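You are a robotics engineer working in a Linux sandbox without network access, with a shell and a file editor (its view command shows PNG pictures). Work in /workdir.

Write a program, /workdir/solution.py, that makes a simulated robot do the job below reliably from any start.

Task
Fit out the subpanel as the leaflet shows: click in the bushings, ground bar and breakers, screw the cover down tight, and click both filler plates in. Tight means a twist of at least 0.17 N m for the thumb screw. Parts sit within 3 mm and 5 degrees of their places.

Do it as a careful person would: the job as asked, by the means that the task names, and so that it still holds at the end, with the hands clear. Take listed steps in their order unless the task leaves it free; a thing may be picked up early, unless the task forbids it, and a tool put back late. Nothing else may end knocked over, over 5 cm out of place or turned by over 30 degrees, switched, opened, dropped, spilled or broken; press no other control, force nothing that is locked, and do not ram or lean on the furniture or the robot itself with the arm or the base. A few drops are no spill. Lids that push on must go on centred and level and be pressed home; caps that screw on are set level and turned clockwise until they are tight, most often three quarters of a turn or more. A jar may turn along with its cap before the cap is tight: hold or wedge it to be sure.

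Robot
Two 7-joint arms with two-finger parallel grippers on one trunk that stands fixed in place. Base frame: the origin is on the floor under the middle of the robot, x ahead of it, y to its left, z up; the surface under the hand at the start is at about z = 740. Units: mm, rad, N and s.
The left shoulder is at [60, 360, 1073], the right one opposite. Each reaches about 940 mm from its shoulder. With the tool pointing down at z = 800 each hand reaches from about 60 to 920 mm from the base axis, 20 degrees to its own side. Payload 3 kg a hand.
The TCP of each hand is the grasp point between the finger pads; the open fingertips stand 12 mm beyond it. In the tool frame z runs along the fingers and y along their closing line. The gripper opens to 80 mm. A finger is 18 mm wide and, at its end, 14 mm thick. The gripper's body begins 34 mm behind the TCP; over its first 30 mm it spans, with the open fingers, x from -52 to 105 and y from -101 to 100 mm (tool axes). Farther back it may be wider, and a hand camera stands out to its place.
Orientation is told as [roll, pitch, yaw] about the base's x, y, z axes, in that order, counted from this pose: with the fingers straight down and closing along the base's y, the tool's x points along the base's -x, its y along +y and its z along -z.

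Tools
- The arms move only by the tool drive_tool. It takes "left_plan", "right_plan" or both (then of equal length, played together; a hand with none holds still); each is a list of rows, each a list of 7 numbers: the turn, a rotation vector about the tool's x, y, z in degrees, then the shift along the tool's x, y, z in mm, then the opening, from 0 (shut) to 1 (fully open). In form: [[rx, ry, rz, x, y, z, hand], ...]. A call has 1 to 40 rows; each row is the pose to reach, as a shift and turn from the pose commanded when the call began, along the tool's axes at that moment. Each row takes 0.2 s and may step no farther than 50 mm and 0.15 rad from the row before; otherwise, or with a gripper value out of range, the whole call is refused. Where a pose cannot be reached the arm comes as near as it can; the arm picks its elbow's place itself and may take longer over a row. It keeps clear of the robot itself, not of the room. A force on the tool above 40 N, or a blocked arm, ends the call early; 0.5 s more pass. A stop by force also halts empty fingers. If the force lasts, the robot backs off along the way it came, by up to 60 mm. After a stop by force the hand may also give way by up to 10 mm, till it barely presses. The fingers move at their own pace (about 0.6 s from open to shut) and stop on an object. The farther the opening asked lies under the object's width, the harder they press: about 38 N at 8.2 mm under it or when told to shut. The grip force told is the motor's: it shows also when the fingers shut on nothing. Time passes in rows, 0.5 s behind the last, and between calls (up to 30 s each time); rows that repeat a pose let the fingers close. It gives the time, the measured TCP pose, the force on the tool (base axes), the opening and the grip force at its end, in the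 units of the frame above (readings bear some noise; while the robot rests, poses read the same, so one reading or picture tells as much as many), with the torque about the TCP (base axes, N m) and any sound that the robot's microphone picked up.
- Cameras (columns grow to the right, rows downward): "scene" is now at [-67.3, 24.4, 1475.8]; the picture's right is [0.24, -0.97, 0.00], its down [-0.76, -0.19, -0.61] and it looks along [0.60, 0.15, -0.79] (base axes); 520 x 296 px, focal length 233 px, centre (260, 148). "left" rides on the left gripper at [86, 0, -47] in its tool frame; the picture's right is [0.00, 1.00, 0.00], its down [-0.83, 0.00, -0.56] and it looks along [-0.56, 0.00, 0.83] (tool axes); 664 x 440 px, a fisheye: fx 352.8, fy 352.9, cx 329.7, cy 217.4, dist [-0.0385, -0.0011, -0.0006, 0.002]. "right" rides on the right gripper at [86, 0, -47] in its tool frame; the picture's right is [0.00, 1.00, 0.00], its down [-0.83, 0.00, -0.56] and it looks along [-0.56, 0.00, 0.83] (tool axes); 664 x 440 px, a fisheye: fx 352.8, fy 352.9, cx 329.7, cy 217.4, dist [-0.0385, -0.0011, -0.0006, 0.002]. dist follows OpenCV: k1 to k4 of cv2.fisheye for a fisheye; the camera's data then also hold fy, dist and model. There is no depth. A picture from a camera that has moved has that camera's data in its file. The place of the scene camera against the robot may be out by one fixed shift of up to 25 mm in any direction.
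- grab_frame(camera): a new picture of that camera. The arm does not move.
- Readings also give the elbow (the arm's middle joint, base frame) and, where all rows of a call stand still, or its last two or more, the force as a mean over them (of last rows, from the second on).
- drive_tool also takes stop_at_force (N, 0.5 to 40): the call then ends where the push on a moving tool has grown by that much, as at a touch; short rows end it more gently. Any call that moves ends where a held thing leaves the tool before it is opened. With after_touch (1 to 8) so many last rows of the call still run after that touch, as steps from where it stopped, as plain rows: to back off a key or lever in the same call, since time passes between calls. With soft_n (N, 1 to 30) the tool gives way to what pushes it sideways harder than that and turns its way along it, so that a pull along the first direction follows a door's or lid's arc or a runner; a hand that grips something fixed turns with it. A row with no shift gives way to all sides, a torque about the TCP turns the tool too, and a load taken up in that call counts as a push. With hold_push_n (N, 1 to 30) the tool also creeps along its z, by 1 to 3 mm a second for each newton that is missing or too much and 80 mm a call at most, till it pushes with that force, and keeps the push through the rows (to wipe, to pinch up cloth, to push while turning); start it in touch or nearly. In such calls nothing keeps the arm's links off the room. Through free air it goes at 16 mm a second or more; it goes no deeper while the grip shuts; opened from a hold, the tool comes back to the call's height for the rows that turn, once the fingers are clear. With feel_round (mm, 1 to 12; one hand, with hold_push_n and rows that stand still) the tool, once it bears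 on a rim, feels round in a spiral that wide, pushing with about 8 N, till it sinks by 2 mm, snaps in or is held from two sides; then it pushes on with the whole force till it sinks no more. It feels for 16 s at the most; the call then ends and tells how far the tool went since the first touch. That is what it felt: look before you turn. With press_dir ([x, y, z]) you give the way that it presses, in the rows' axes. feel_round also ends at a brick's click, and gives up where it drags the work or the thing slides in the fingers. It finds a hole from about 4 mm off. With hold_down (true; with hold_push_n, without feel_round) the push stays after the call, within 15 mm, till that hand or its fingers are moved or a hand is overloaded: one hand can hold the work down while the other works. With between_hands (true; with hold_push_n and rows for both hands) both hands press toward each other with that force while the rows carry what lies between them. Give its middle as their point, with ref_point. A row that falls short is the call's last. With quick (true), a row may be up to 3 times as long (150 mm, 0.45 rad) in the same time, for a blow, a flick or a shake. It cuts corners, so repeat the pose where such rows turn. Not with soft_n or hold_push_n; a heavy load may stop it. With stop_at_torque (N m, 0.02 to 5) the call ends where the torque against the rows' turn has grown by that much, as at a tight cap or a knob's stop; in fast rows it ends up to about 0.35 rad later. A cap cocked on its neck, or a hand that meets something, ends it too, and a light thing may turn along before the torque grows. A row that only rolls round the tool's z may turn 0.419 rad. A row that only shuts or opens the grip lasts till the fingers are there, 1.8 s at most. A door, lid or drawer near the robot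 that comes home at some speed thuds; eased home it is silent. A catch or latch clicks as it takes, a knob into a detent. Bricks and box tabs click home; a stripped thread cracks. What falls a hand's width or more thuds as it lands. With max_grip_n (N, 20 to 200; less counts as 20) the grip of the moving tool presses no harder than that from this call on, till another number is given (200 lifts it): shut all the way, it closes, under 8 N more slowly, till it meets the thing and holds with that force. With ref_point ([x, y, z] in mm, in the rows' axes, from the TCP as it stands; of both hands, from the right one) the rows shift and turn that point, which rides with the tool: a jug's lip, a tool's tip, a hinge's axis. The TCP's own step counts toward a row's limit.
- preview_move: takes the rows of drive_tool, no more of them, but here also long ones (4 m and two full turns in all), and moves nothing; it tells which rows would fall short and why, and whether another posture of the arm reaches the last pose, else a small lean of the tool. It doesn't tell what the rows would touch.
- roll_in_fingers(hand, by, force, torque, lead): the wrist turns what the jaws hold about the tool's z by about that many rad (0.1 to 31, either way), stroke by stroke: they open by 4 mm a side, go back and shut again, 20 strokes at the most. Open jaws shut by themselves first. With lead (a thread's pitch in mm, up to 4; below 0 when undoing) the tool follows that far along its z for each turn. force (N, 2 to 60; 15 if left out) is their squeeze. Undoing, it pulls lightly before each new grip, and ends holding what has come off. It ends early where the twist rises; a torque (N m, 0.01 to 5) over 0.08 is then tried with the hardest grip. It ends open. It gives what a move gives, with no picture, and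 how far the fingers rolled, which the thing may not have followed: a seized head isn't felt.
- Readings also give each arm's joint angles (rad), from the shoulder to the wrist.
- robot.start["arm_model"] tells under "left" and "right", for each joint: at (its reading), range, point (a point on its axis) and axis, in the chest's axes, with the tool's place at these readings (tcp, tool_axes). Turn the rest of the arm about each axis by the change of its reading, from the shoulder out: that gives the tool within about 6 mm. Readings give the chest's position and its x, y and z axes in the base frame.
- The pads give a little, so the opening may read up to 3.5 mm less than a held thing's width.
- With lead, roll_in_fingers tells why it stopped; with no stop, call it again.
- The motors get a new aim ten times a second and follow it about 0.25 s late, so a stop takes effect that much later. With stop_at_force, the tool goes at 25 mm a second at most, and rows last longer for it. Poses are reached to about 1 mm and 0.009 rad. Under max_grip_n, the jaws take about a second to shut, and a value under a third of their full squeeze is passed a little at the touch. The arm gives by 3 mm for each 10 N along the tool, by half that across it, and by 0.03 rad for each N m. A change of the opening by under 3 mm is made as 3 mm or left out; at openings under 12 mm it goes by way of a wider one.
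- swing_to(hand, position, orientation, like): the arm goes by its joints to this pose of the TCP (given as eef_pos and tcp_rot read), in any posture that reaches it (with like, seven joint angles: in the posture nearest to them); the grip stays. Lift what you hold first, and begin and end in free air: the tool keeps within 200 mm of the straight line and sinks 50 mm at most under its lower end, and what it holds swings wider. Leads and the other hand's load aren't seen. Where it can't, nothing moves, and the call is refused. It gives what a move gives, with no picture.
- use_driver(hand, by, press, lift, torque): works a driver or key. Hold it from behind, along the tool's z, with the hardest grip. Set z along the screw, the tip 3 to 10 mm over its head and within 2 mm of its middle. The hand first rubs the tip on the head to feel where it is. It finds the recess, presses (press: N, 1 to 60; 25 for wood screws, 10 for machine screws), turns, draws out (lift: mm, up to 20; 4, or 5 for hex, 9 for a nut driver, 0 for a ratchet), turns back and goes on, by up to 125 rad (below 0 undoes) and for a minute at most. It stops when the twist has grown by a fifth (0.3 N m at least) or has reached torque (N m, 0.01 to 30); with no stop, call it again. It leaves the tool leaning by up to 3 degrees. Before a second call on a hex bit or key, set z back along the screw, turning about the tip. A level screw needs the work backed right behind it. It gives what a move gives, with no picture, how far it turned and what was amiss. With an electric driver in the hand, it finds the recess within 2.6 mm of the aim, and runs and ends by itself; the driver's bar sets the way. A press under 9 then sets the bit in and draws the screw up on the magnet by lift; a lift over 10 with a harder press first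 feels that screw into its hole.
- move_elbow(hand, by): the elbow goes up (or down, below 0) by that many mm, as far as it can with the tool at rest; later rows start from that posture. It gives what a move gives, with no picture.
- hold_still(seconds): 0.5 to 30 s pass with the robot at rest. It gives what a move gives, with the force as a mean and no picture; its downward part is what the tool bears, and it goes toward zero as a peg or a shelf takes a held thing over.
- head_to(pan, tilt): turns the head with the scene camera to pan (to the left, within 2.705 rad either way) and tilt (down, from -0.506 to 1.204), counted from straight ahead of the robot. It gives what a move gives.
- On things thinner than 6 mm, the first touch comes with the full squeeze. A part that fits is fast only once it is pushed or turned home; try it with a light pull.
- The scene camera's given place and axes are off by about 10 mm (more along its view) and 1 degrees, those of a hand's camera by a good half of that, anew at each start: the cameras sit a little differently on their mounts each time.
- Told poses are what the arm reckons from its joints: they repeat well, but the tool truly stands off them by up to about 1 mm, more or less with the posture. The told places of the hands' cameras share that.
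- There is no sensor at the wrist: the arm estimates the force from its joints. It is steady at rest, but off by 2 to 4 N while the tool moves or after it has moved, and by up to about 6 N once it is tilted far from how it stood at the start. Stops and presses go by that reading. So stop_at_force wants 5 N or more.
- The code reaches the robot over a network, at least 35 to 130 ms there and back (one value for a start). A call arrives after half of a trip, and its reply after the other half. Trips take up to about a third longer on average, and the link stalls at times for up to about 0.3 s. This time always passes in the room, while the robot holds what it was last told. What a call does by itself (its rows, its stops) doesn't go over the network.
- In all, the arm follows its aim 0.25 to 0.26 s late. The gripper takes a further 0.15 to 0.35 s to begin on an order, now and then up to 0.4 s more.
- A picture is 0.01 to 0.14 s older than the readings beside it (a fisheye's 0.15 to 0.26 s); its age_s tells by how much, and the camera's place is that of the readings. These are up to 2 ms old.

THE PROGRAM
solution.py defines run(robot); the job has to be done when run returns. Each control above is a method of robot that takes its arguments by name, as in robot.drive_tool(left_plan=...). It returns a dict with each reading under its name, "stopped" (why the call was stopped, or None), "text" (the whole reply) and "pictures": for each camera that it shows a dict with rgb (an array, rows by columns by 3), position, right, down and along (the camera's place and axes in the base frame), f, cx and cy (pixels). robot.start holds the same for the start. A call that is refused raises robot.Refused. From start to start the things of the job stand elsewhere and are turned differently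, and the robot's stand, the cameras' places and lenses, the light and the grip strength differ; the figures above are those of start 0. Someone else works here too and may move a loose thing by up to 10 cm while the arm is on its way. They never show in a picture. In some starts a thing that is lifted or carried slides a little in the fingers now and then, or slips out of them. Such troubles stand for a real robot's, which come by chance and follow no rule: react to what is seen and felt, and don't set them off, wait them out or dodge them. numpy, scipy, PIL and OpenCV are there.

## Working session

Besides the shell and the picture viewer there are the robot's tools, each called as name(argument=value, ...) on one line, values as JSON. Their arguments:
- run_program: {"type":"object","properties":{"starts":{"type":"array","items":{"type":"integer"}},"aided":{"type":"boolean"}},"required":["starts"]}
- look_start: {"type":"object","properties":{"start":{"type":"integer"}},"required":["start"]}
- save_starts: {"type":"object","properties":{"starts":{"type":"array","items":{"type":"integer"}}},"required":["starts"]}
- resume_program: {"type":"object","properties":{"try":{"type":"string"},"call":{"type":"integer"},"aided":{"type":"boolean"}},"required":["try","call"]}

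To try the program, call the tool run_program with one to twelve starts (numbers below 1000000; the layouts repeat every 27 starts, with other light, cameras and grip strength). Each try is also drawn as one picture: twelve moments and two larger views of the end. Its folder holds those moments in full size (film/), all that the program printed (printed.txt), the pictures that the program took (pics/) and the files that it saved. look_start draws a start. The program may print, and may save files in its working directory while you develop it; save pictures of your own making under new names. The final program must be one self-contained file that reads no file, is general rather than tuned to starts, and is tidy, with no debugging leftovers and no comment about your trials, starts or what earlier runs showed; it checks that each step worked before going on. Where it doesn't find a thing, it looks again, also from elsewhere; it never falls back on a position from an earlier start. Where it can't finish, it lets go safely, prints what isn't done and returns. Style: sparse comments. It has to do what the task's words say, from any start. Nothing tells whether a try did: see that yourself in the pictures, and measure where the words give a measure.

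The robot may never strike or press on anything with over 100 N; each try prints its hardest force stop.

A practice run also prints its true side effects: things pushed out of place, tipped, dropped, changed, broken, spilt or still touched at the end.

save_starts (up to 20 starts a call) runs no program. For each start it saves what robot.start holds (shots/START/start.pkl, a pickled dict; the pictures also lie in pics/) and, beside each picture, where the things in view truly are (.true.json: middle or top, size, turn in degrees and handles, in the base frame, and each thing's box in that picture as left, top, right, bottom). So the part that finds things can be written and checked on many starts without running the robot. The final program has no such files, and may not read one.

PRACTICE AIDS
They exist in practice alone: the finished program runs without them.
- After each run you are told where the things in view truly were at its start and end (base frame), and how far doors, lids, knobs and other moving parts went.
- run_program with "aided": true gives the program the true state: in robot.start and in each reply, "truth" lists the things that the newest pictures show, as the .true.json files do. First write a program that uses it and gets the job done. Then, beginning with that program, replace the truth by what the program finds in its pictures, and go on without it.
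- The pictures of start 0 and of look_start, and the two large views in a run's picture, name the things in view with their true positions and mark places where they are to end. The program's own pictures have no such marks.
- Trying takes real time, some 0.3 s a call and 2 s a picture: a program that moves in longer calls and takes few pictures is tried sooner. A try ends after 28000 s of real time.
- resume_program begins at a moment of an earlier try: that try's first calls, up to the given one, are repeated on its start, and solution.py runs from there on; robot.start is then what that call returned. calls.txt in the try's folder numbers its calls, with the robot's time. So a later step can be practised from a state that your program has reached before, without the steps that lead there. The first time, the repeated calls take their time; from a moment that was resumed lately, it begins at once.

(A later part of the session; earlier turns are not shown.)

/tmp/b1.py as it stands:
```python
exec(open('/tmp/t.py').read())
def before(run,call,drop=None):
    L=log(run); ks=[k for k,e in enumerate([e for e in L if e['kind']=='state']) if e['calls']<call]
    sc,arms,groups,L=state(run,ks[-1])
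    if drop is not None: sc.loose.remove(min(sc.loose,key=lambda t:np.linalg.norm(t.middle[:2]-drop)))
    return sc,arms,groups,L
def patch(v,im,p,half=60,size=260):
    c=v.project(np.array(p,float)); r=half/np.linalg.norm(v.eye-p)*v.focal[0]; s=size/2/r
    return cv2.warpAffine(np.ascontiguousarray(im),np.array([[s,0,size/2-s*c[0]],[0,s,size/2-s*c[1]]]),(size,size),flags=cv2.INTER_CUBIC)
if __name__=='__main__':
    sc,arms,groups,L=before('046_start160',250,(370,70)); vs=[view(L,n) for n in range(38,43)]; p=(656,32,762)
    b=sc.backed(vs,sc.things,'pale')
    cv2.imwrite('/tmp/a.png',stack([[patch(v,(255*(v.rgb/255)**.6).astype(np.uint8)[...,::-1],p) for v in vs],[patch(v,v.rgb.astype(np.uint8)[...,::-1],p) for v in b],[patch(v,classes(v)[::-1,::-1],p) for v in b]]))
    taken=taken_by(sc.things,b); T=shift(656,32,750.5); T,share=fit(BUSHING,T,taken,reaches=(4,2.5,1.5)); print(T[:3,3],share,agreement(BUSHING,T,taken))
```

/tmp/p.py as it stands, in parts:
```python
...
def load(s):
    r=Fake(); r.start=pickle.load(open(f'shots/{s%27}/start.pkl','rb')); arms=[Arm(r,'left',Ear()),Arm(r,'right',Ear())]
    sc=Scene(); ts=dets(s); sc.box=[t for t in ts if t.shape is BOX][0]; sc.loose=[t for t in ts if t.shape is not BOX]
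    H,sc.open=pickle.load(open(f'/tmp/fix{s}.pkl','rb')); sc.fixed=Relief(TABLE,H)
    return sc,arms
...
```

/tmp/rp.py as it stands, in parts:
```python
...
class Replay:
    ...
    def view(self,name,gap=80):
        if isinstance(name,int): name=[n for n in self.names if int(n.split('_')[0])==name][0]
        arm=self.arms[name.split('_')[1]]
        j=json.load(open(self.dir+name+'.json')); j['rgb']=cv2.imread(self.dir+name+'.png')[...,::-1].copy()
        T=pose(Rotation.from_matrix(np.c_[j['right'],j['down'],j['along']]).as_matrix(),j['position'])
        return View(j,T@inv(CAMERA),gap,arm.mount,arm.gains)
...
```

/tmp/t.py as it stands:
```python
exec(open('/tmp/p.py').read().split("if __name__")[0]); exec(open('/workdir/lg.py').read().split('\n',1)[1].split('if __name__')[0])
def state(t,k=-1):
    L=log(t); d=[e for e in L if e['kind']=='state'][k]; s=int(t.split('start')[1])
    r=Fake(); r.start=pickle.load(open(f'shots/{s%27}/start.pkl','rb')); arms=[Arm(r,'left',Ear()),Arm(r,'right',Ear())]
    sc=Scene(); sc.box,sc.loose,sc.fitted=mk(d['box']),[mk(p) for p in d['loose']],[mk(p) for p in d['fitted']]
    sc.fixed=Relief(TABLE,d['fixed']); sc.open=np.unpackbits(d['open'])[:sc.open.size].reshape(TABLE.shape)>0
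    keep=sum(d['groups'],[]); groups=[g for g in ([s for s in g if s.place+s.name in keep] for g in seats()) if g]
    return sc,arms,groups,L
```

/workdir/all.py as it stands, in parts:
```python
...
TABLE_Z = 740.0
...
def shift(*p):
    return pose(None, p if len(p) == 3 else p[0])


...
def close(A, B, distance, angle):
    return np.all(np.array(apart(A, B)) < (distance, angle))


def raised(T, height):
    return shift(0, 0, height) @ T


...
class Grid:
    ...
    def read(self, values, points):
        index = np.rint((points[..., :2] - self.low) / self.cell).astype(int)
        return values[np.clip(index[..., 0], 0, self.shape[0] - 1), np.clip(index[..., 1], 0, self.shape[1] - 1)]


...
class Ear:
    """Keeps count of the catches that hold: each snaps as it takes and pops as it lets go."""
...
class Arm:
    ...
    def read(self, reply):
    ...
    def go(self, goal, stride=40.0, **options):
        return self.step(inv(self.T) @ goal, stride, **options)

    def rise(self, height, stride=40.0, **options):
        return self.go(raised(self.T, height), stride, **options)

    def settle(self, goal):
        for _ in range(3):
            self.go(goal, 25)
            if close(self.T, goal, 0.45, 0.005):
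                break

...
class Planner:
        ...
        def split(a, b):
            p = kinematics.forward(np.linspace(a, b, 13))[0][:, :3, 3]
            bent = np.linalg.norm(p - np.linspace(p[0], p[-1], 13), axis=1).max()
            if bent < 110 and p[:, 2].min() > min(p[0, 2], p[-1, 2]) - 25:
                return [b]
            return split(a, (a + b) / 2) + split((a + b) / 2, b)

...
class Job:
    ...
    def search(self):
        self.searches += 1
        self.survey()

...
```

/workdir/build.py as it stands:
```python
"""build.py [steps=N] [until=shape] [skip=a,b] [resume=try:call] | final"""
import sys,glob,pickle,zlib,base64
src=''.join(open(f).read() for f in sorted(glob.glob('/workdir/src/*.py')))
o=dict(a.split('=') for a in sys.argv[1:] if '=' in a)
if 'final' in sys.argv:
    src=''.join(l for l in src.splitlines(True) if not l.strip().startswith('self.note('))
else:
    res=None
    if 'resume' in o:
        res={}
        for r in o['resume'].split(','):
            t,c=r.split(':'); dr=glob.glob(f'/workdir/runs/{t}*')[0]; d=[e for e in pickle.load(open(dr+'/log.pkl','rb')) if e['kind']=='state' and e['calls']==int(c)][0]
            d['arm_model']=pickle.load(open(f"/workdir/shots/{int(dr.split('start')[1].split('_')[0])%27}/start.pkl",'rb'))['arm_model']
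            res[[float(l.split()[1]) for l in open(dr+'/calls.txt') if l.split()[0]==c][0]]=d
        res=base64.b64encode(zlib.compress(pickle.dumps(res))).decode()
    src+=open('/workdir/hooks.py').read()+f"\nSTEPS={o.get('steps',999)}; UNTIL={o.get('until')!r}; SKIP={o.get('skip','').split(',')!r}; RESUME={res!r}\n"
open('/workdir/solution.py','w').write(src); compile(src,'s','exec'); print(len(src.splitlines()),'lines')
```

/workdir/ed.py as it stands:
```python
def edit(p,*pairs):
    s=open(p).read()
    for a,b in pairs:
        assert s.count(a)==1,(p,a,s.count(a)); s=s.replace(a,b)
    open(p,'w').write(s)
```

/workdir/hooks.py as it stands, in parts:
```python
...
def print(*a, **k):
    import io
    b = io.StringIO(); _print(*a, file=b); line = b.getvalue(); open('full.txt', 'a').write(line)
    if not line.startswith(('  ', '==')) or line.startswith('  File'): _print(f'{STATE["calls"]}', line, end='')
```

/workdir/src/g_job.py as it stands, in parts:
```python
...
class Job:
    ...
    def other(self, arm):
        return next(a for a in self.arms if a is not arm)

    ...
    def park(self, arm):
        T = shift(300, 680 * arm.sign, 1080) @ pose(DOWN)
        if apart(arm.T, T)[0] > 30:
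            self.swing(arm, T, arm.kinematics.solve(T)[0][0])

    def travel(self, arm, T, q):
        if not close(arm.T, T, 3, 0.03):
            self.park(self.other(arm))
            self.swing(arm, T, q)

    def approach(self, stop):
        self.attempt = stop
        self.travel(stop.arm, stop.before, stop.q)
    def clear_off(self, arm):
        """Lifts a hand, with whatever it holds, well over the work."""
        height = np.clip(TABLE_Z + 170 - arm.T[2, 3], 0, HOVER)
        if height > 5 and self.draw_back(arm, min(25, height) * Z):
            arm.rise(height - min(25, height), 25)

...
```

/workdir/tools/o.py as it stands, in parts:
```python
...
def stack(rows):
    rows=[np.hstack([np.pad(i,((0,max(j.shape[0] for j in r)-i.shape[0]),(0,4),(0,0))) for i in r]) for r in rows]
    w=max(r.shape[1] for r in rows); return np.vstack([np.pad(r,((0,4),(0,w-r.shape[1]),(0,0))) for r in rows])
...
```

View /tmp/a.png

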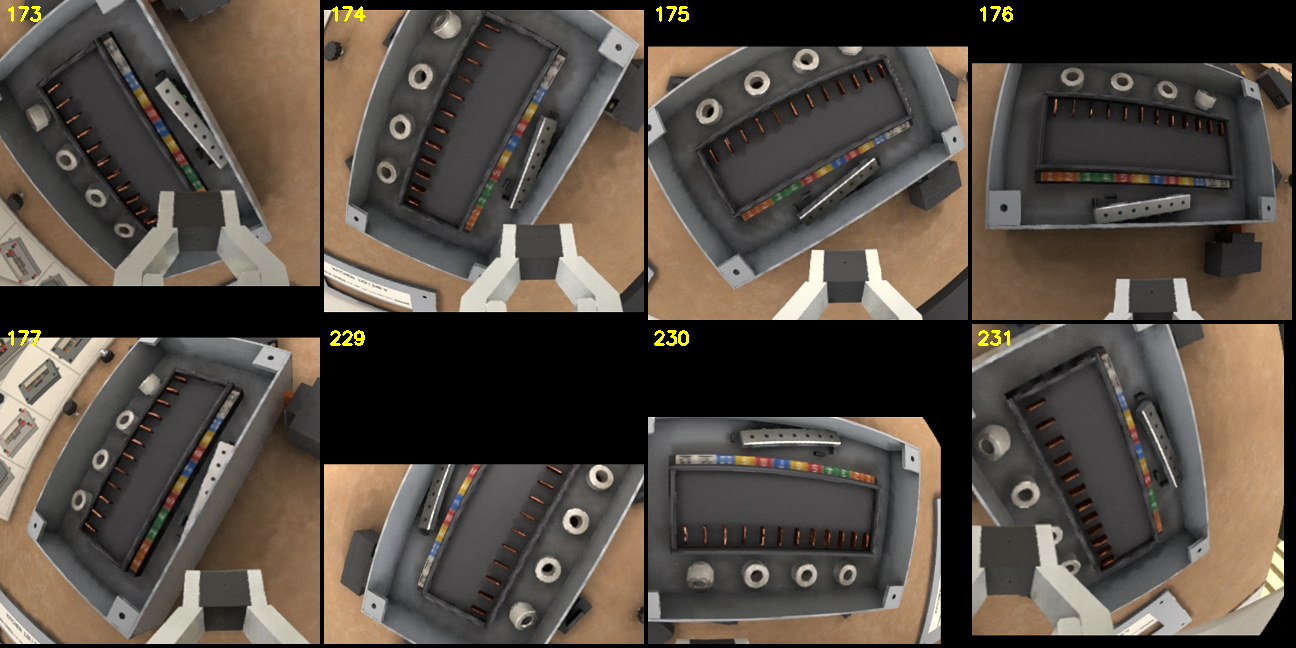

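```bash
cd /workdir; export OMP_NUM_THREADS=1; python - <<'E'
from ed import edit
edit('src/g_job.py',
("""        if not close(arm.T, T, 3, 0.03):
            self.park(self.other(arm))
""","""        if not close(arm.T, T, 3, 0.03):
            for each in self.arms:
                if each.T[2, 3] < TABLE_Z + 125:
                    self.clear_off(each)
            self.park(self.other(arm))
"""))
E
cat > solution.py <<'E'
import numpy as np
def show(r, tag):
    print(tag, r['time'], r['left_eef_pos'], r['left_tcp_rot'], r['left_wrist_force'], r['left_wrist_torque'], r['left_finger_gap'], r.get('stopped'))
def run(robot):
    show(robot.start, 'start')
    n = 15
    r = robot.drive_tool(left_plan=[[0, 0, 0, 0, 0, 22 * (k + 1) / n, 0] for k in range(n)], stop_at_force=7)
    show(r, 'feel'); print(r['text'][:600])
E
```

```text
(no output)
```

resume_program(try="048_start169", call=996)

```text
start 169: the program ran to its end; ended at 1886 s after 1 calls; force stops 0; side effects: lc breaker0 is still touched; picture: runs/049_start169/film.png
truly, at the start (base frame, mm): panel cover middle [671.0, 412.0, 759.0], turned -166.0 degrees; cable bushing middle [360.0, -322.0, 751.0], turned 164.0 degrees; cable bushing middle [928.0, -339.0, 751.0], turned -97.0 degrees; cable bushing middle [344.0, -240.0, 751.0], turned 155.0 degrees; cable bushing middle [542.0, -377.0, 751.0], turned 32.0 degrees; ground bar middle [789.0, 162.0, 748.0], turned -59.0 degrees; fifty amp breaker middle [455.0, -147.0, 759.0], turned 13.0 degrees; thirty amp breaker middle [762.0, -314.0, 759.0], turned -24.0 degrees; twenty amp breaker middle [569.0, -222.0, 750.0], turned -132.0 degrees; ground fault breaker middle [667.0, -441.0, 749.0], turned -36.0 degrees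; fifteen amp breaker middle [359.0, -473.0, 749.0], turned 159.0 degrees; twenty amp breaker middle [717.0, -540.0, 749.0], turned 172.0 degrees; ground fault breaker middle [736.0, -192.0, 749.0], turned -30.0 degrees; fifteen amp breaker middle [537.0, -551.0, 749.0], turned -28.0 degrees; thumb screw middle [799.0, -35.0, 755.0], turned -49.0 degrees; thumb screw middle [560.0, -303.0, 755.0], turned -110.0 degrees
truly, at the end (base frame, mm): panel cover middle [671.0, 412.0, 759.0], turned -166.0 degrees; cable bushing middle [661.0, -50.0, 756.0], turned -84.0 degrees; cable bushing middle [661.0, 10.0, 756.0], turned -101.0 degrees; cable bushing middle [661.0, 70.0, 756.0], turned -110.0 degrees; cable bushing middle [662.0, -110.0, 761.0], turned 46.0 degrees; ground bar middle [510.0, -16.0, 764.0], turned 99.0 degrees; fifty amp breaker middle [591.0, 75.0, 805.0], turned -90.0 degrees; thirty amp breaker middle [762.0, -314.0, 759.0], turned -24.0 degrees; twenty amp breaker middle [569.0, -222.0, 750.0], turned -132.0 degrees; ground fault breaker middle [667.0, -441.0, 749.0], turned -36.0 degrees; fifteen amp breaker middle [359.0, -473.0, 749.0], turned 159.0 degrees; twenty amp breaker middle [717.0, -540.0, 749.0], turned 172.0 degrees; ground fault breaker middle [736.0, -192.0, 749.0], turned -30.0 degrees; fifteen amp breaker middle [537.0, -551.0, 749.0], turned -28.0 degrees; thumb screw middle [799.0, -35.0, 755.0], turned -49.0 degrees; thumb screw middle [560.0, -303.0, 755.0], turned -110.0 degrees
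start 1882.9 [591.0, 74.2, 839.9] [-0.002, -0.003, -1.566] [0.3, -0.4, -1.9] [0.13, -0.1, -0.01] 41.6 None
feel 1886.0 [590.6, 74.6, 825.8] [-0.002, -0.002, -1.566] [0.3, -1.5, -1.5] [0.06, -0.13, -0.09] 41.6 stopped in row 13 (left hand): the force on the tool changed by as much as was asked; the commanded pose now lies on the row's line, as far along as the tool got
time: 1886.0
left_eef_pos: [590.6, 74.6, 825.8]
left_tcp_rot: [-0.002, -0.002, -1.566]
left_wrist_force: [0.3, -1.5, -1.5]
left_wrist_torque: [0.06, -0.13, -0.09]
left_finger_gap: 41.6
left_grip_force: 39.1
left_joint angles: [0.499, 0.529, -0.007, 2.016, 0.01, 0.597, -1.08]
left_elbow: [263.2, 250.0, 1303.9]
right_eef_pos: [299.9, -679.9, 1079.9]
right_tcp_rot: [0.002, 0.0, -0.002]
right_wrist_force: [1.2, 0.8, -0.1]
right_wrist_torque: [-0.23, -0.18, 0.08]
right_finger_gap: 54.0
right_grip_force: 0.0
right_joint angles: [-0.892, -0.459, -0.033, 2.515, -0.016, 1.087, -0.913]
right_elbow: [15.
```

```bash
cd /workdir; export OMP_NUM_THREADS=1; python build.py final >/dev/null; cat >> solution.py <<'E'

import re
def run(robot):
    robot.start.setdefault('arm_model', __import__('pickle').load(open('/workdir/shots/7/start.pkl','rb'))['arm_model']) if 0 else None
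    class A(Arm):
        def __init__(s, robot):
            s.robot, s.side, s.ear, s.opening, s.thing = robot, 'left', Ear(), 0, None; s.read(robot.start)
    arm = A(robot); T0 = arm.T.copy(); out = []
    for k, (dx, dy) in enumerate([(0, 0)] + [(x, y) for x in (-1, -0.5, 0, 0.5, 1) for y in (-2, -1, -0.5, 0, 0.5, 1, 2, 3)]):
        if k: arm.settle(shift(dx, dy, 0) @ T0)
        arm.rise(-23.6, 1.5, stop_at_force=7)
        m = re.search(r'at (\d+) N', arm.stopped or ''); row = re.search(r'row (\d+)', arm.stopped or '')
        out.append(f'{dx},{dy}: {arm.T[2, 3] - 820:.1f} r{row and row.group(1)} {m.group(1) + "N" if m else ""}')
        arm.go(raised(arm.T, T0[2, 3] - arm.T[2, 3]), 8)
    print(' | '.join(out))
E
```

```text
(no output)
```

resume_program(try="048_start169", call=996)

```text
start 169: the program ran to its end; ended at 2135 s after 182 calls; force stops 0; side effects: lc breaker0 is still touched; picture: runs/050_start169/film.png
truly, at the start (base frame, mm): panel cover middle [671.0, 412.0, 759.0], turned -166.0 degrees; cable bushing middle [360.0, -322.0, 751.0], turned 164.0 degrees; cable bushing middle [928.0, -339.0, 751.0], turned -97.0 degrees; cable bushing middle [344.0, -240.0, 751.0], turned 155.0 degrees; cable bushing middle [542.0, -377.0, 751.0], turned 32.0 degrees; ground bar middle [789.0, 162.0, 748.0], turned -59.0 degrees; fifty amp breaker middle [455.0, -147.0, 759.0], turned 13.0 degrees; thirty amp breaker middle [762.0, -314.0, 759.0], turned -24.0 degrees; twenty amp breaker middle [569.0, -222.0, 750.0], turned -132.0 degrees; ground fault breaker middle [667.0, -441.0, 749.0], turned -36.0 degrees; fifteen amp breaker middle [359.0, -473.0, 749.0], turned 159.0 degrees; twenty amp breaker middle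 [717.0, -540.0, 749.0], turned 172.0 degrees; ground fault breaker middle [736.0, -192.0, 749.0], turned -30.0 degrees; fifteen amp breaker middle [537.0, -551.0, 749.0], turned -28.0 degrees; thumb screw middle [799.0, -35.0, 755.0], turned -49.0 degrees; thumb screw middle [560.0, -303.0, 755.0], turned -110.0 degrees
truly, at the end (base frame, mm): panel cover middle [671.0, 412.0, 759.0], turned -166.0 degrees; cable bushing middle [661.0, -50.0, 756.0], turned -84.0 degrees; cable bushing middle [661.0, 10.0, 756.0], turned -101.0 degrees; cable bushing middle [661.0, 70.0, 756.0], turned -110.0 degrees; cable bushing middle [662.0, -110.0, 761.0], turned 46.0 degrees; ground bar middle [510.0, -16.0, 764.0], turned 99.0 degrees; fifty amp breaker middle [592.0, 78.0, 818.0], turned -90.0 degrees; thirty amp breaker middle [762.0, -314.0, 759.0], turned -24.0 degrees; twenty amp breaker middle [569.0, -222.0, 750.0], turned -132.0 degrees; ground fault breaker middle [667.0, -441.0, 749.0], turned -36.0 degrees; fifteen amp breaker middle [359.0, -473.0, 749.0], turned 159.0 degrees; twenty amp breaker middle [717.0, -540.0, 749.0], turned 172.0 degrees; ground fault breaker middle [736.0, -192.0, 749.0], turned -30.0 degrees; fifteen amp breaker middle [537.0, -551.0, 749.0], turned -28.0 degrees; thumb screw middle [799.0, -35.0, 755.0], turned -49.0 degrees; thumb screw middle [560.0, -303.0, 755.0], turned -110.0 degrees
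0,0: 6.2 r13  | -1,-2: 9.8 r11  | -1,-1: 5.1 r13  | -1,-0.5: 1.4 r16  | -1,0: 1.5 r15  | -1,0.5: 1.2 r16  | -1,1: 1.4 r16  | -1,2: 1.4 r16  | -1,3: 6.4 r12  | -0.5,-2: 8.4 r12  | -0.5,-1: 6.0 r13  | -0.5,-0.5: 1.2 r15  | -0.5,0: 1.1 r16  | -0.5,0.5: 1.5 r16  | -0.5,1: 1.2 r16  | -0.5,2: 7.0 r11  | -0.5,3: 6.1 r13  | 0,-2: 7.3 r12  | 0,-1: 8.0 r11  | 0,-0.5: 7.1 r11  | 0,0: 7.3 r12  | 0,0.5: 6.2 r12  | 0,1: 7.3 r12  | 0,2: 6.7 r12  | 0,3: 8.7 r11  | 0.5,-2: 8.8 r11  | 0.5,-1: 7.5 r12  | 0.5,-0.5: 7.4 r12  | 0.5,0: 7.6 r12  | 0.5,0.5: 7.4 r12  | 0.5,1: 5.9 r13  | 0.5,2: 7.7 r11  | 0.5,3: 7.4 r11  | 1,-2: 8.1 r11  | 1,-1: 7.7 r12  | 1,-0.5: 7.7 r12  | 1,0: 7.6 r12  | 1,0.5: 8.5 r10  | 1,1: 8.1 r11  | 1,2: 7.9 r12  | 1,3: 8.9 r11
```

```bash
cd /workdir; export OMP_NUM_THREADS=1; sed -n 214,314p runs/048_start169/full.txt | grep -v "down \|press\|feel\|round\|heard: snap" | cut -c1-150
```

```text
== call 1235 t=2335 wall=2179 red breaker
  pick red breaker right [369. -18. 794.] tilt 0 w 42 
   [1240|265] pick 0.92 [0.3 0.2 0. ] [ 0.  -0.  -0.1] truth-est [-0.8 -0.3  0. ] tilt 0
      [1246] drive_tool heard: thud 
      [1246] drive_tool stopped in row 8 (right hand): the held thing left the tool 
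the red breaker slipped out of the right hand
   [1265|270] look ['red breaker'] [434.2  34.5 908.4] [0. 0. 0.]
   [1333|292] look ['red breaker'] [479.7  -7.7 740. ] [0. 0. 0.]
   [1348|297] look ['red breaker'] [700.6 -85.8 740. ] [0. 0. 0.]
   [1363|302] look ['red breaker'] [ 701.4 -162.   740. ] [0. 0. 0.]
   [1381|307] look ['red breaker'] [698.6  97.  740. ] [0. 0. 0.]
   [1399|312] look ['red breaker'] [210. -76. 755.] [0. 0. 0.]
   [1420|317] look ['red breaker'] [210. 419. 755.] [0. 0. 0.]
== call 1476 t=2703 wall=2495 red breaker
  pick red breaker right [376. 109. 757.] tilt 15 w 42 
   [1481|335] pick 0.9 [ 0.  -0.2  1.1] [ 0. -0.  0.] truth-est [-0.3  0.6  0. ] tilt 90
   [1487|335] carry 1 [ 367.7 -132.6  920.1] [104.5 -60.1  80.3]
== call 1494 t=2738 wall=2525 red breaker
  pick red breaker left [ 369. -138.  794.] tilt 0 w 42 
   [1500|336] pick 0.92 [ 1.4 -0.1  0. ] [-0.   0.  -0.4] truth-est [ 0.6 -1.3  0. ] tilt 0
  install  left [591.   7. 820.] tilt 0 w 42 slot 5
      [1506] drive_tool heard: thud 
      [1506] drive_tool stopped in row 9 (left hand): the held thing left the tool 
the red breaker slipped out of the left hand
   [1525|341] look ['red breaker'] [438.1 -98.  921. ] [0. 0. 0.]
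== call 1525 t=2791 wall=2571 red breaker
  pick red breaker right [389.  40. 755.] tilt 0 w 41 
   [1529|342] pick 0.78 [ 0.   0.  -0.3] [ 0.1 -0.   0. ] truth-est [-0.6 -0.   0. ] tilt 90
   [1535|342] carry 1 [341.6 121.3 879.5] [ -23.6 -178.1   -0.3]
== call 1542 t=2830 wall=2601 red breaker
  pick red breaker left [364.  77. 758.] tilt 30 w 42 
   [1549|343] pick 0.92 [0.  0.4 0.7] [-0.8 -0.  -0. ] truth-est [1.1 0.4 0. ] tilt 90
      [1557] drive_tool heard: thud 
      [1557] drive_tool stopped in row 10 (left hand): the held thing left the tool 
the red breaker slipped out of the left hand
   [1573|348] look ['red breaker'] [365.9  92.5 921. ] [0. 0. 0.]
== call 1573 t=2879 wall=2642 red breaker
  pick red breaker right [359. 183. 759.] tilt 22 w 42 
   [1580|349] pick 0.94 [0.  2.  1.4] [0.2 0.  0. ] truth-est [-1.7  0.3  0. ] tilt 90
   [1586|349] carry 1 [360.5 129.9 919.9] [149.9   0.6  99.4]
== call 1593 t=2921 wall=2673 red breaker
  pick red breaker right [368. 130. 794.] tilt 0 w 42 
   [1597|350] pick 0.92 [-0.1 -0.2  0. ] [ 0. -0.  0.] truth-est [-1.1 -0.2  0. ] tilt 0
  install  right [591.   7. 820.] tilt 0 w 42 slot 5
   [1603|350] carry 1 [590.7   7.6 945.1] [-127.1  127.4    0.6]
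== call 1618 t=2964 wall=2708 yellow breaker
  pick yellow breaker right [ 752. -209.  757.] tilt 15 w 42 
   [1622|351] pick 0.84 [0.  0.9 1. ] [-0.1 -0.  -0. ] truth-est [-0.4  1.2  0. ] tilt 90
   [1629|351] carry 1 [ 365.6 -133.5  920.4] [104.3 -59.9  79.6]
== call 1636 t=2997 wall=2738 yellow breaker
  pick yellow breaker left [ 369. -138.  794.] tilt 0 w 42 
   [1642|352] pick 0.92 [1.7 0.1 0. ] [-0.  -0.  -0.2] truth-est [-0.1 -0.4  0. ] tilt 0
  install  left [591. -12. 820.] tilt 0 w 42 slot 6
   [1649|352] carry 1 [590.8 -13.4 946.2] [127.4 127.    0.3]
      [1658] drive_tool stopped in row 2 (left hand): it sank and bears again, or is held from two sides 
== call 1666 t=3056 wall=2790 blue breaker
  pick blue breaker right [ 340. -458.  758.] tilt 30 w 42 
   [1673|353] pick 0.94 [-0.  -0.6  0.8] [ 0.1  0.  -0. ] truth-est [ 0.5 -1.2  0. ] tilt 90
   [1681|353] carry 1 [ 363.5 -103.9  922.1] [129.  -53.2  74.3]
== call 1688 t=3101 wall=2822 blue breaker
  pick blue breaker left [ 371. -111.  794.] tilt 0 w 42 
   [1695|354] pick 0.98 [-1.   1.5 -0. ] [  0.    0.  179.4] truth-est [-0.4 -1.7  0. ] tilt 0
== call 1695 t=3114 wall=2830 blue breaker
  pick blue breaker left [ 369. -107.  794.] tilt 0 w 42 
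   [1699|355] pick 0.98 [0.1 0.2 0. ] [ 0.  -0.  -0.1] truth-est [-0.1 -1.7  0. ] tilt 0
  install  left [591. -31. 820.] tilt 0 w 42 slot 7
      [1706] drive_tool heard: thud 
      [1706] drive_tool stopped in row 8 (left hand): the held thing left the tool 
the blue breaker slipped out of the left hand
   [1725|360] look ['red breaker', 'blue breaker'] [589.6 -29.8 943.9] [0. 0. 0.]
   [1796|382] look ['red breaker', 'blue breaker'] [481.7 -23.6 740. ] [0. 0. 0.]
   [1811|387] look ['red breaker', 'blue breaker'] [700.5 -84.9 740. ] [0. 0. 0.]
   [1829|392] look ['red breaker', 'blue breaker'] [481.6  54.4 740. ] [0. 0. 0.]
   [1844|397] look ['red breaker', 'blue breaker'] [699.2  97.3 740. ] [0. 0. 0.]
   [1859|402] look ['red breaker', 'blue breaker'] [210. 413. 755.] [0. 0. 0.]
   [1877|407] look ['red breaker', 'blue breaker'] [210. -79. 755.] [0. 0. 0.]
   [1948|429] look ['red breaker', 'blue breaker'] [481.9 -23.2 740. ] [0. 0. 0.]
   [1963|434] look ['red breaker', 'blue breaker'] [700.4 -86.9 740. ] [0. 0. 0.]
   [1981|439] look ['red breaker', 'blue breaker'] [481.6  54.3 740. ] [0. 0. 0.]
```

```bash
cd /workdir; sed -n 140,334p src/f_plan.py
```

```text
    T[:, :2, :2] = np.moveaxis([[spins.real, -spins.imag], [spins.imag, spins.real]], 2, 0)
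    T[:, :2, 3] = np.c_[places.real, places.imag]
    return T


class Field:
    """How far each cell of a grid lies outside a region, and which way leads out."""

    def __init__(self, grid, mask):
        self.grid = grid
        self.distance = (ndimage.distance_transform_edt(~mask) - ndimage.distance_transform_edt(mask)) * grid.cell
        self.normal = flat(unit(np.dstack(np.gradient(ndimage.gaussian_filter(self.distance, 1.0)))))

    def deepest(self, places):
        """For each row of places: the least distance, the way out from there, and its column."""
        points = np.stack([places.real, places.imag], axis=-1)
        distances = self.grid.read(self.distance, points)
        k = np.arange(len(places)), distances.argmin(1)
        return distances[k], self.grid.read(self.normal, points[k]), k


class Slide:
    """How a thing slides on the table when fingertips push it slowly, also along a wall."""

    def __init__(self, own, height, walls, centre):
        self.own, self.walls, self.centre = Field(own.grid, own.heights > height), walls, centre
        self.outline = flat(own.grid.points(0)[(own.heights > 0) & ~grow(own.heights > 0, -1)])[::3] - centre

    def follow(self, tips, ways, friction, support):
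        """Yields the thing's places and turns, and whether it is not jammed, for each 8 mm of the strokes."""
        place, spin = np.full(len(ways), self.centre), np.ones(len(ways), complex)
        inertia = (support * np.abs(self.outline).max()) ** 2

        def give(lever, normal, depth, drag):
            force = normal * (1 + 1j * drag)
            torque = (lever.conj() * force).imag / inertia
            amount = np.clip(depth, 0, 4) / np.maximum(((force + 1j * lever * torque) * normal.conj()).real, 0.5)
            return place + amount * force, spin * np.exp(1j * amount * torque)

        for length in itertools.count(2, 2):
            points = tips + length * ways[:, None]
            for _ in range(2):
                distance, normal, k = self.own.deepest((points - place[:, None]) / spin[:, None] + self.centre)
                lever, normal = points[k] - place, -normal * spin
                stick = ((ways - 1j * lever * (lever.conj() * ways).imag / (inertia + np.abs(lever) ** 2))
                         * normal.conj())
                place, spin = give(lever, normal, -distance,
                                   np.clip(stick.imag / np.maximum(stick.real, 1e-6), -friction, friction))
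                levers = spin[:, None] * self.outline
                gap, normal, k = self.walls.deepest(place[:, None] + levers)
                place, spin = give(levers[k], normal, -gap, 0)
            if length % 8 == 0:
                yield place, spin, np.minimum(distance, gap) > -2.5


class Planner:
    """Finds grasps, places and ways for one thing among all the others."""

    def __init__(self, scene, arms, thing=None, without=(), banned=(), margin=1.0):
        self.scene, self.arms, self.thing, self.banned, self.margin = scene, arms, thing, banned, margin
        self.others = [t for t in scene.things if t is not thing and t not in without]
        self.wide = scene.fixed.on(COARSE).with_things(self.others).widened(22)

    def reliefs(self):
        relief = self.scene.fixed.on(FINE).with_things(self.others)
        return relief.widened(2 * self.margin), relief.widened(4 * self.margin), relief.widened(9)

    def crowding(self, poses, opening, own=None):
        """A cost for each tool pose that grows as the hand nears other things; infinite where it would touch."""
        tight, safe, roomy = self.reliefs
        cost, left = np.full(len(poses), np.inf), np.arange(len(poses))
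        fingers = finger_points(round(opening))
        checks = [(safe, HAND_CORNERS, 3), (tight, fingers[::7], 1.8), (safe, HAND_POINTS[::9], 3),
                  (tight, fingers, 1.8), (safe, HAND_POINTS, 3)]
        if own:
            checks[2:2] = [(own, finger_points(max(0, round(opening - 4))), 0.2), (own, fingers, 0.2),
                           (own, HAND_POINTS, 3)]
        for relief, points, least in checks:
            left = left[relief.under(poses[left], points) > least * self.margin]
        cost[left] = (np.clip(3 - roomy.under(poses[left], fingers[::2]), 0, 4) * 0.1
                      + np.clip(12 - roomy.under(poses[left], HAND_POINTS[::2]), 0, 12) * 0.06)
        return cost

    def arm_room(self, arm, q):
        centres, radii = arm.kinematics.balls(q)
        room = self.wide.clearance((centres[:, :, None] + radii[:, None, None] * BALL_POINTS).reshape(len(q), -1, 3))
        from_base = np.linalg.norm((centres[:, 3:] - arm.kinematics.points[0])[..., :2], axis=2).min(1) - 170
        from_other = np.linalg.norm((centres - arm.kinematics.points[0] * (1, -1, 1))[..., :2], axis=2) - radii - 170
        return np.min([room, from_base, from_other.min(1), centres[:, 3:, 0].min(1) - 110], axis=0)

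    def reach(self, arm, poses, before=None):
        """Postures from which these tool poses are approached, and their costs; infinite if there is none."""
        before = raised(poses, HOVER) if before is None else before
        kinematics, cost = arm.kinematics, np.full(len(poses), np.inf)
        q, ok = kinematics.solve(poses)
        for side, T in self.banned:
            if side == arm.side and len(poses):
                ok &= ((np.linalg.norm((poses - T)[:, :3, 3], axis=1) > 25)
                       | (np.linalg.norm(rotvec(inv(T) @ poses), axis=1) > 0.3))
        if ok.any():
            low = q[ok]
            q[ok], fine = kinematics.refine(before[ok], low)
            spare = np.minimum(*(np.minimum(p - kinematics.low, kinematics.high - p).min(1) for p in (low, q[ok])))
            fine &= (self.arm_room(arm, low) > 5) & (np.abs(q[ok] - low).max(1) < 0.9)
            cost[ok] = np.where(fine, 3 * np.clip(0.45 - spare, 0, 1) + np.abs(low[:, 2]) * 0.3
                                + 2 * np.clip(0.3 - np.abs(np.sin(low[:, 5])), 0, 1)
                                + 3 * np.clip(low[:, 3] - 2.6, 0, 1), np.inf)
        return q, cost

    def hazards(self):
        """How bad it is to drop a thing over each place: it may fall into the box, or bounce off the table."""
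        box = Relief(TABLE).with_things([self.scene.box]).heights > 5
        cluttered = Relief(TABLE).with_things(self.others).heights > 0
        beyond = ~self.scene.open | (TABLE.points(0)[..., 0] < 230)
        return 0.04 + sum(cv2.GaussianBlur(np.float32(weight * mask), (0, 0), spread, borderType=cv2.BORDER_REPLICATE)
                          for weight, mask, spread in ((1, grow(box, 12), 10), (1.5, beyond, 40),
                                                       (0.15, cluttered, 15)))

    def way(self, arm, goal):
        """A clear way from the arm's posture to another, as the postures to swing through, or None.
        A load is carried over bare table where that can be done."""
        kinematics, other = arm.kinematics, next(a for a in self.arms if a is not arm)
        points = [HAND_CORNERS, HAND_POINTS[::8], finger_points(round(arm.gap))[::12]]
        points = np.vstack(points + ([apply(arm.hold, arm.thing.shape.skin)] if arm.thing else []))

        def room(q):
            return np.min([self.wide.clearance(apply(kinematics.forward(q)[0], points)), self.arm_room(arm, q),
                           arms_apart(arm, q, other, other.q)[1] - 10], axis=0)

        def moved(q, way):
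            return kinematics.refine(shift(way) @ kinematics.tool_at(q)[None], q[None], 12)[0][0]

        def lifted(q, height):
            return moved(q, (-0.3 * height * (kinematics.tool_at(q)[0, 3] > 650), 0, height))

        def postures(vias):
            return np.vstack([np.linspace(a, b, int(np.abs(b - a).max() / 0.04) + 4)
                              for a, b in itertools.pairwise([arm.q, *vias, goal])])

        def risk(vias):
            return TABLE.read(self.hazards, kinematics.forward(postures(vias))[0][:, :3, 3]).sum()

        def split(a, b):
            p = kinematics.forward(np.linspace(a, b, 13))[0][:, :3, 3]
            bent = np.linalg.norm(p - np.linspace(p[0], p[-1], 13), axis=1).max()
            if bent < 110 and p[:, 2].min() > min(p[0, 2], p[-1, 2]) - 25:
                return [b]
            return split(a, (a + b) / 2) + split((a + b) / 2, b)

        least = min(15, room(np.array([arm.q, goal])).min() - 4)
        middle = (arm.q + goal) / 2
        options = itertools.chain(
            [[]], ([lifted(middle, h)] for h in (50, 120)),
            ([lifted(arm.q, h), lifted(goal, h)] for h in (60, 130, 220)),
            ([lifted(arm.q, 100), lifted(middle + RANDOM.normal(0, 0.3, 7), 150), lifted(goal, 100)]
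             for _ in range(40)))
        if arm.thing and arm.thing.shape is not COVER and risk([]) > 4:
            detours = [[moved(arm.q + (goal - arm.q) * k / count, RANDOM.normal((0, 0, 0), (110, 110, 15)))
                        for k in range(1, count)] for count in (2, 3) * 60]
            options = itertools.chain(sorted([[], *detours], key=risk)[:30], options)
        for vias in options:
            if room(postures(vias)).min() > least:
                return [q for a, b in itertools.pairwise([arm.q, *vias, goal]) for q in split(a, b)]

    def viewpoint(self, arm, eye, target):
        """A tool pose and posture that put the arm's camera at the eye and turn it to the target."""
        along = unit(target - eye)
        right = unit(np.cross(along, Y))
        camera = pose(np.c_[right, np.cross(along, right), along], eye)
        poses = np.array([camera @ turn(Z, roll * DEG) @ turn(X, nod * DEG) @ inv(CAMERA)
                          for roll in range(0, 360, 30) for nod in (0, 12)])
        q, cost = self.reach(arm, poses, poses)
        cost += 0.2 * np.abs(q - arm.q).sum(1) + 0.5 * awkwardness(poses)
        cost[self.wide.clearance(apply(poses, np.vstack([HAND_POINTS, finger_points(80)]))) < 25] = np.inf
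        if np.isfinite(cost.min()):
            return poses[cost.argmin()], q[cost.argmin()]

    def grips(self, T, fitting=False):
        """The tool poses that come at the thing from above, and their numbers among its grasps and turns."""
        shape = self.thing.shape
        local, _, _, kinds = grasps(shape)
        turns, index = np.divmod(np.arange(shape.symmetry * len(local)), len(local))
        poses = T @ shape.alike[turns] @ local[index]
        good = ((poses[:, 2, 2] < -0.15)
                & (np.abs(poses[:, 2, 1]) < (0.45 if not shape.round or abs(T[2, 2]) > 0.9 else 0.1)))
        good &= (kinds[index] < 0) | (not fitting or shape is SCREW)
        return poses[good], index[good], turns[good]

    def own_relief(self, T):
        shape, middle = self.thing.shape, apply(T, self.thing.shape.middle)
        own = Relief(Grid(middle - shape.radius - 10, middle + shape.radius + 10, 0.5)).with_things([Thing(shape, T)])
        return own.widened(1.5, 0)
```

```bash
cd /workdir; export OMP_NUM_THREADS=1; cat > /tmp/c1.py <<'E'
exec(open('/tmp/b1.py').read().split("if __name__")[0])
CASES=[('048_start169',266,(465,-4,769),'red breaker'),('048_start169',356,(587,-105,785),'blue breaker'),('048_start170',256,(532,48,806),'yellow breaker'),('048_start168',148,(646,283,774),'orange double breaker'),('048_start171',90,(515,-20,762),'ground bar')]
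if __name__=='__main__':
    rows=[]
    for run,n,p,name in CASES:
        L=log(run); rows.append([patch(v,(255*(v.rgb/255)**.7).astype(np.uint8)[...,::-1],np.array(p,float),80,250) for v in (view(L,k) for k in range(n,n+5))])
        print(run,{(t['name'],tuple(t['centre']),t['yaw'],t['tilt']) for e in L if e['kind']=='view' and n<=e['n']<n+5 for t in e['truth'] if np.linalg.norm(np.array(t['centre'])-p)<12})
    cv2.imwrite('/tmp/a.png',stack(rows))
E
python /tmp/c1.py
```

```text
048_start169 set()
048_start169 {('fifteen amp breaker', (587.0, -105.0, 785.0), 180.0, 89)}
048_start170 {('ground fault breaker', (532.0, 52.0, 806.0), -92.0, 10)}
048_start168 {('fifty amp breaker', (646.0, 283.0, 774.0), 91.0, 138)}
048_start171 set()
```

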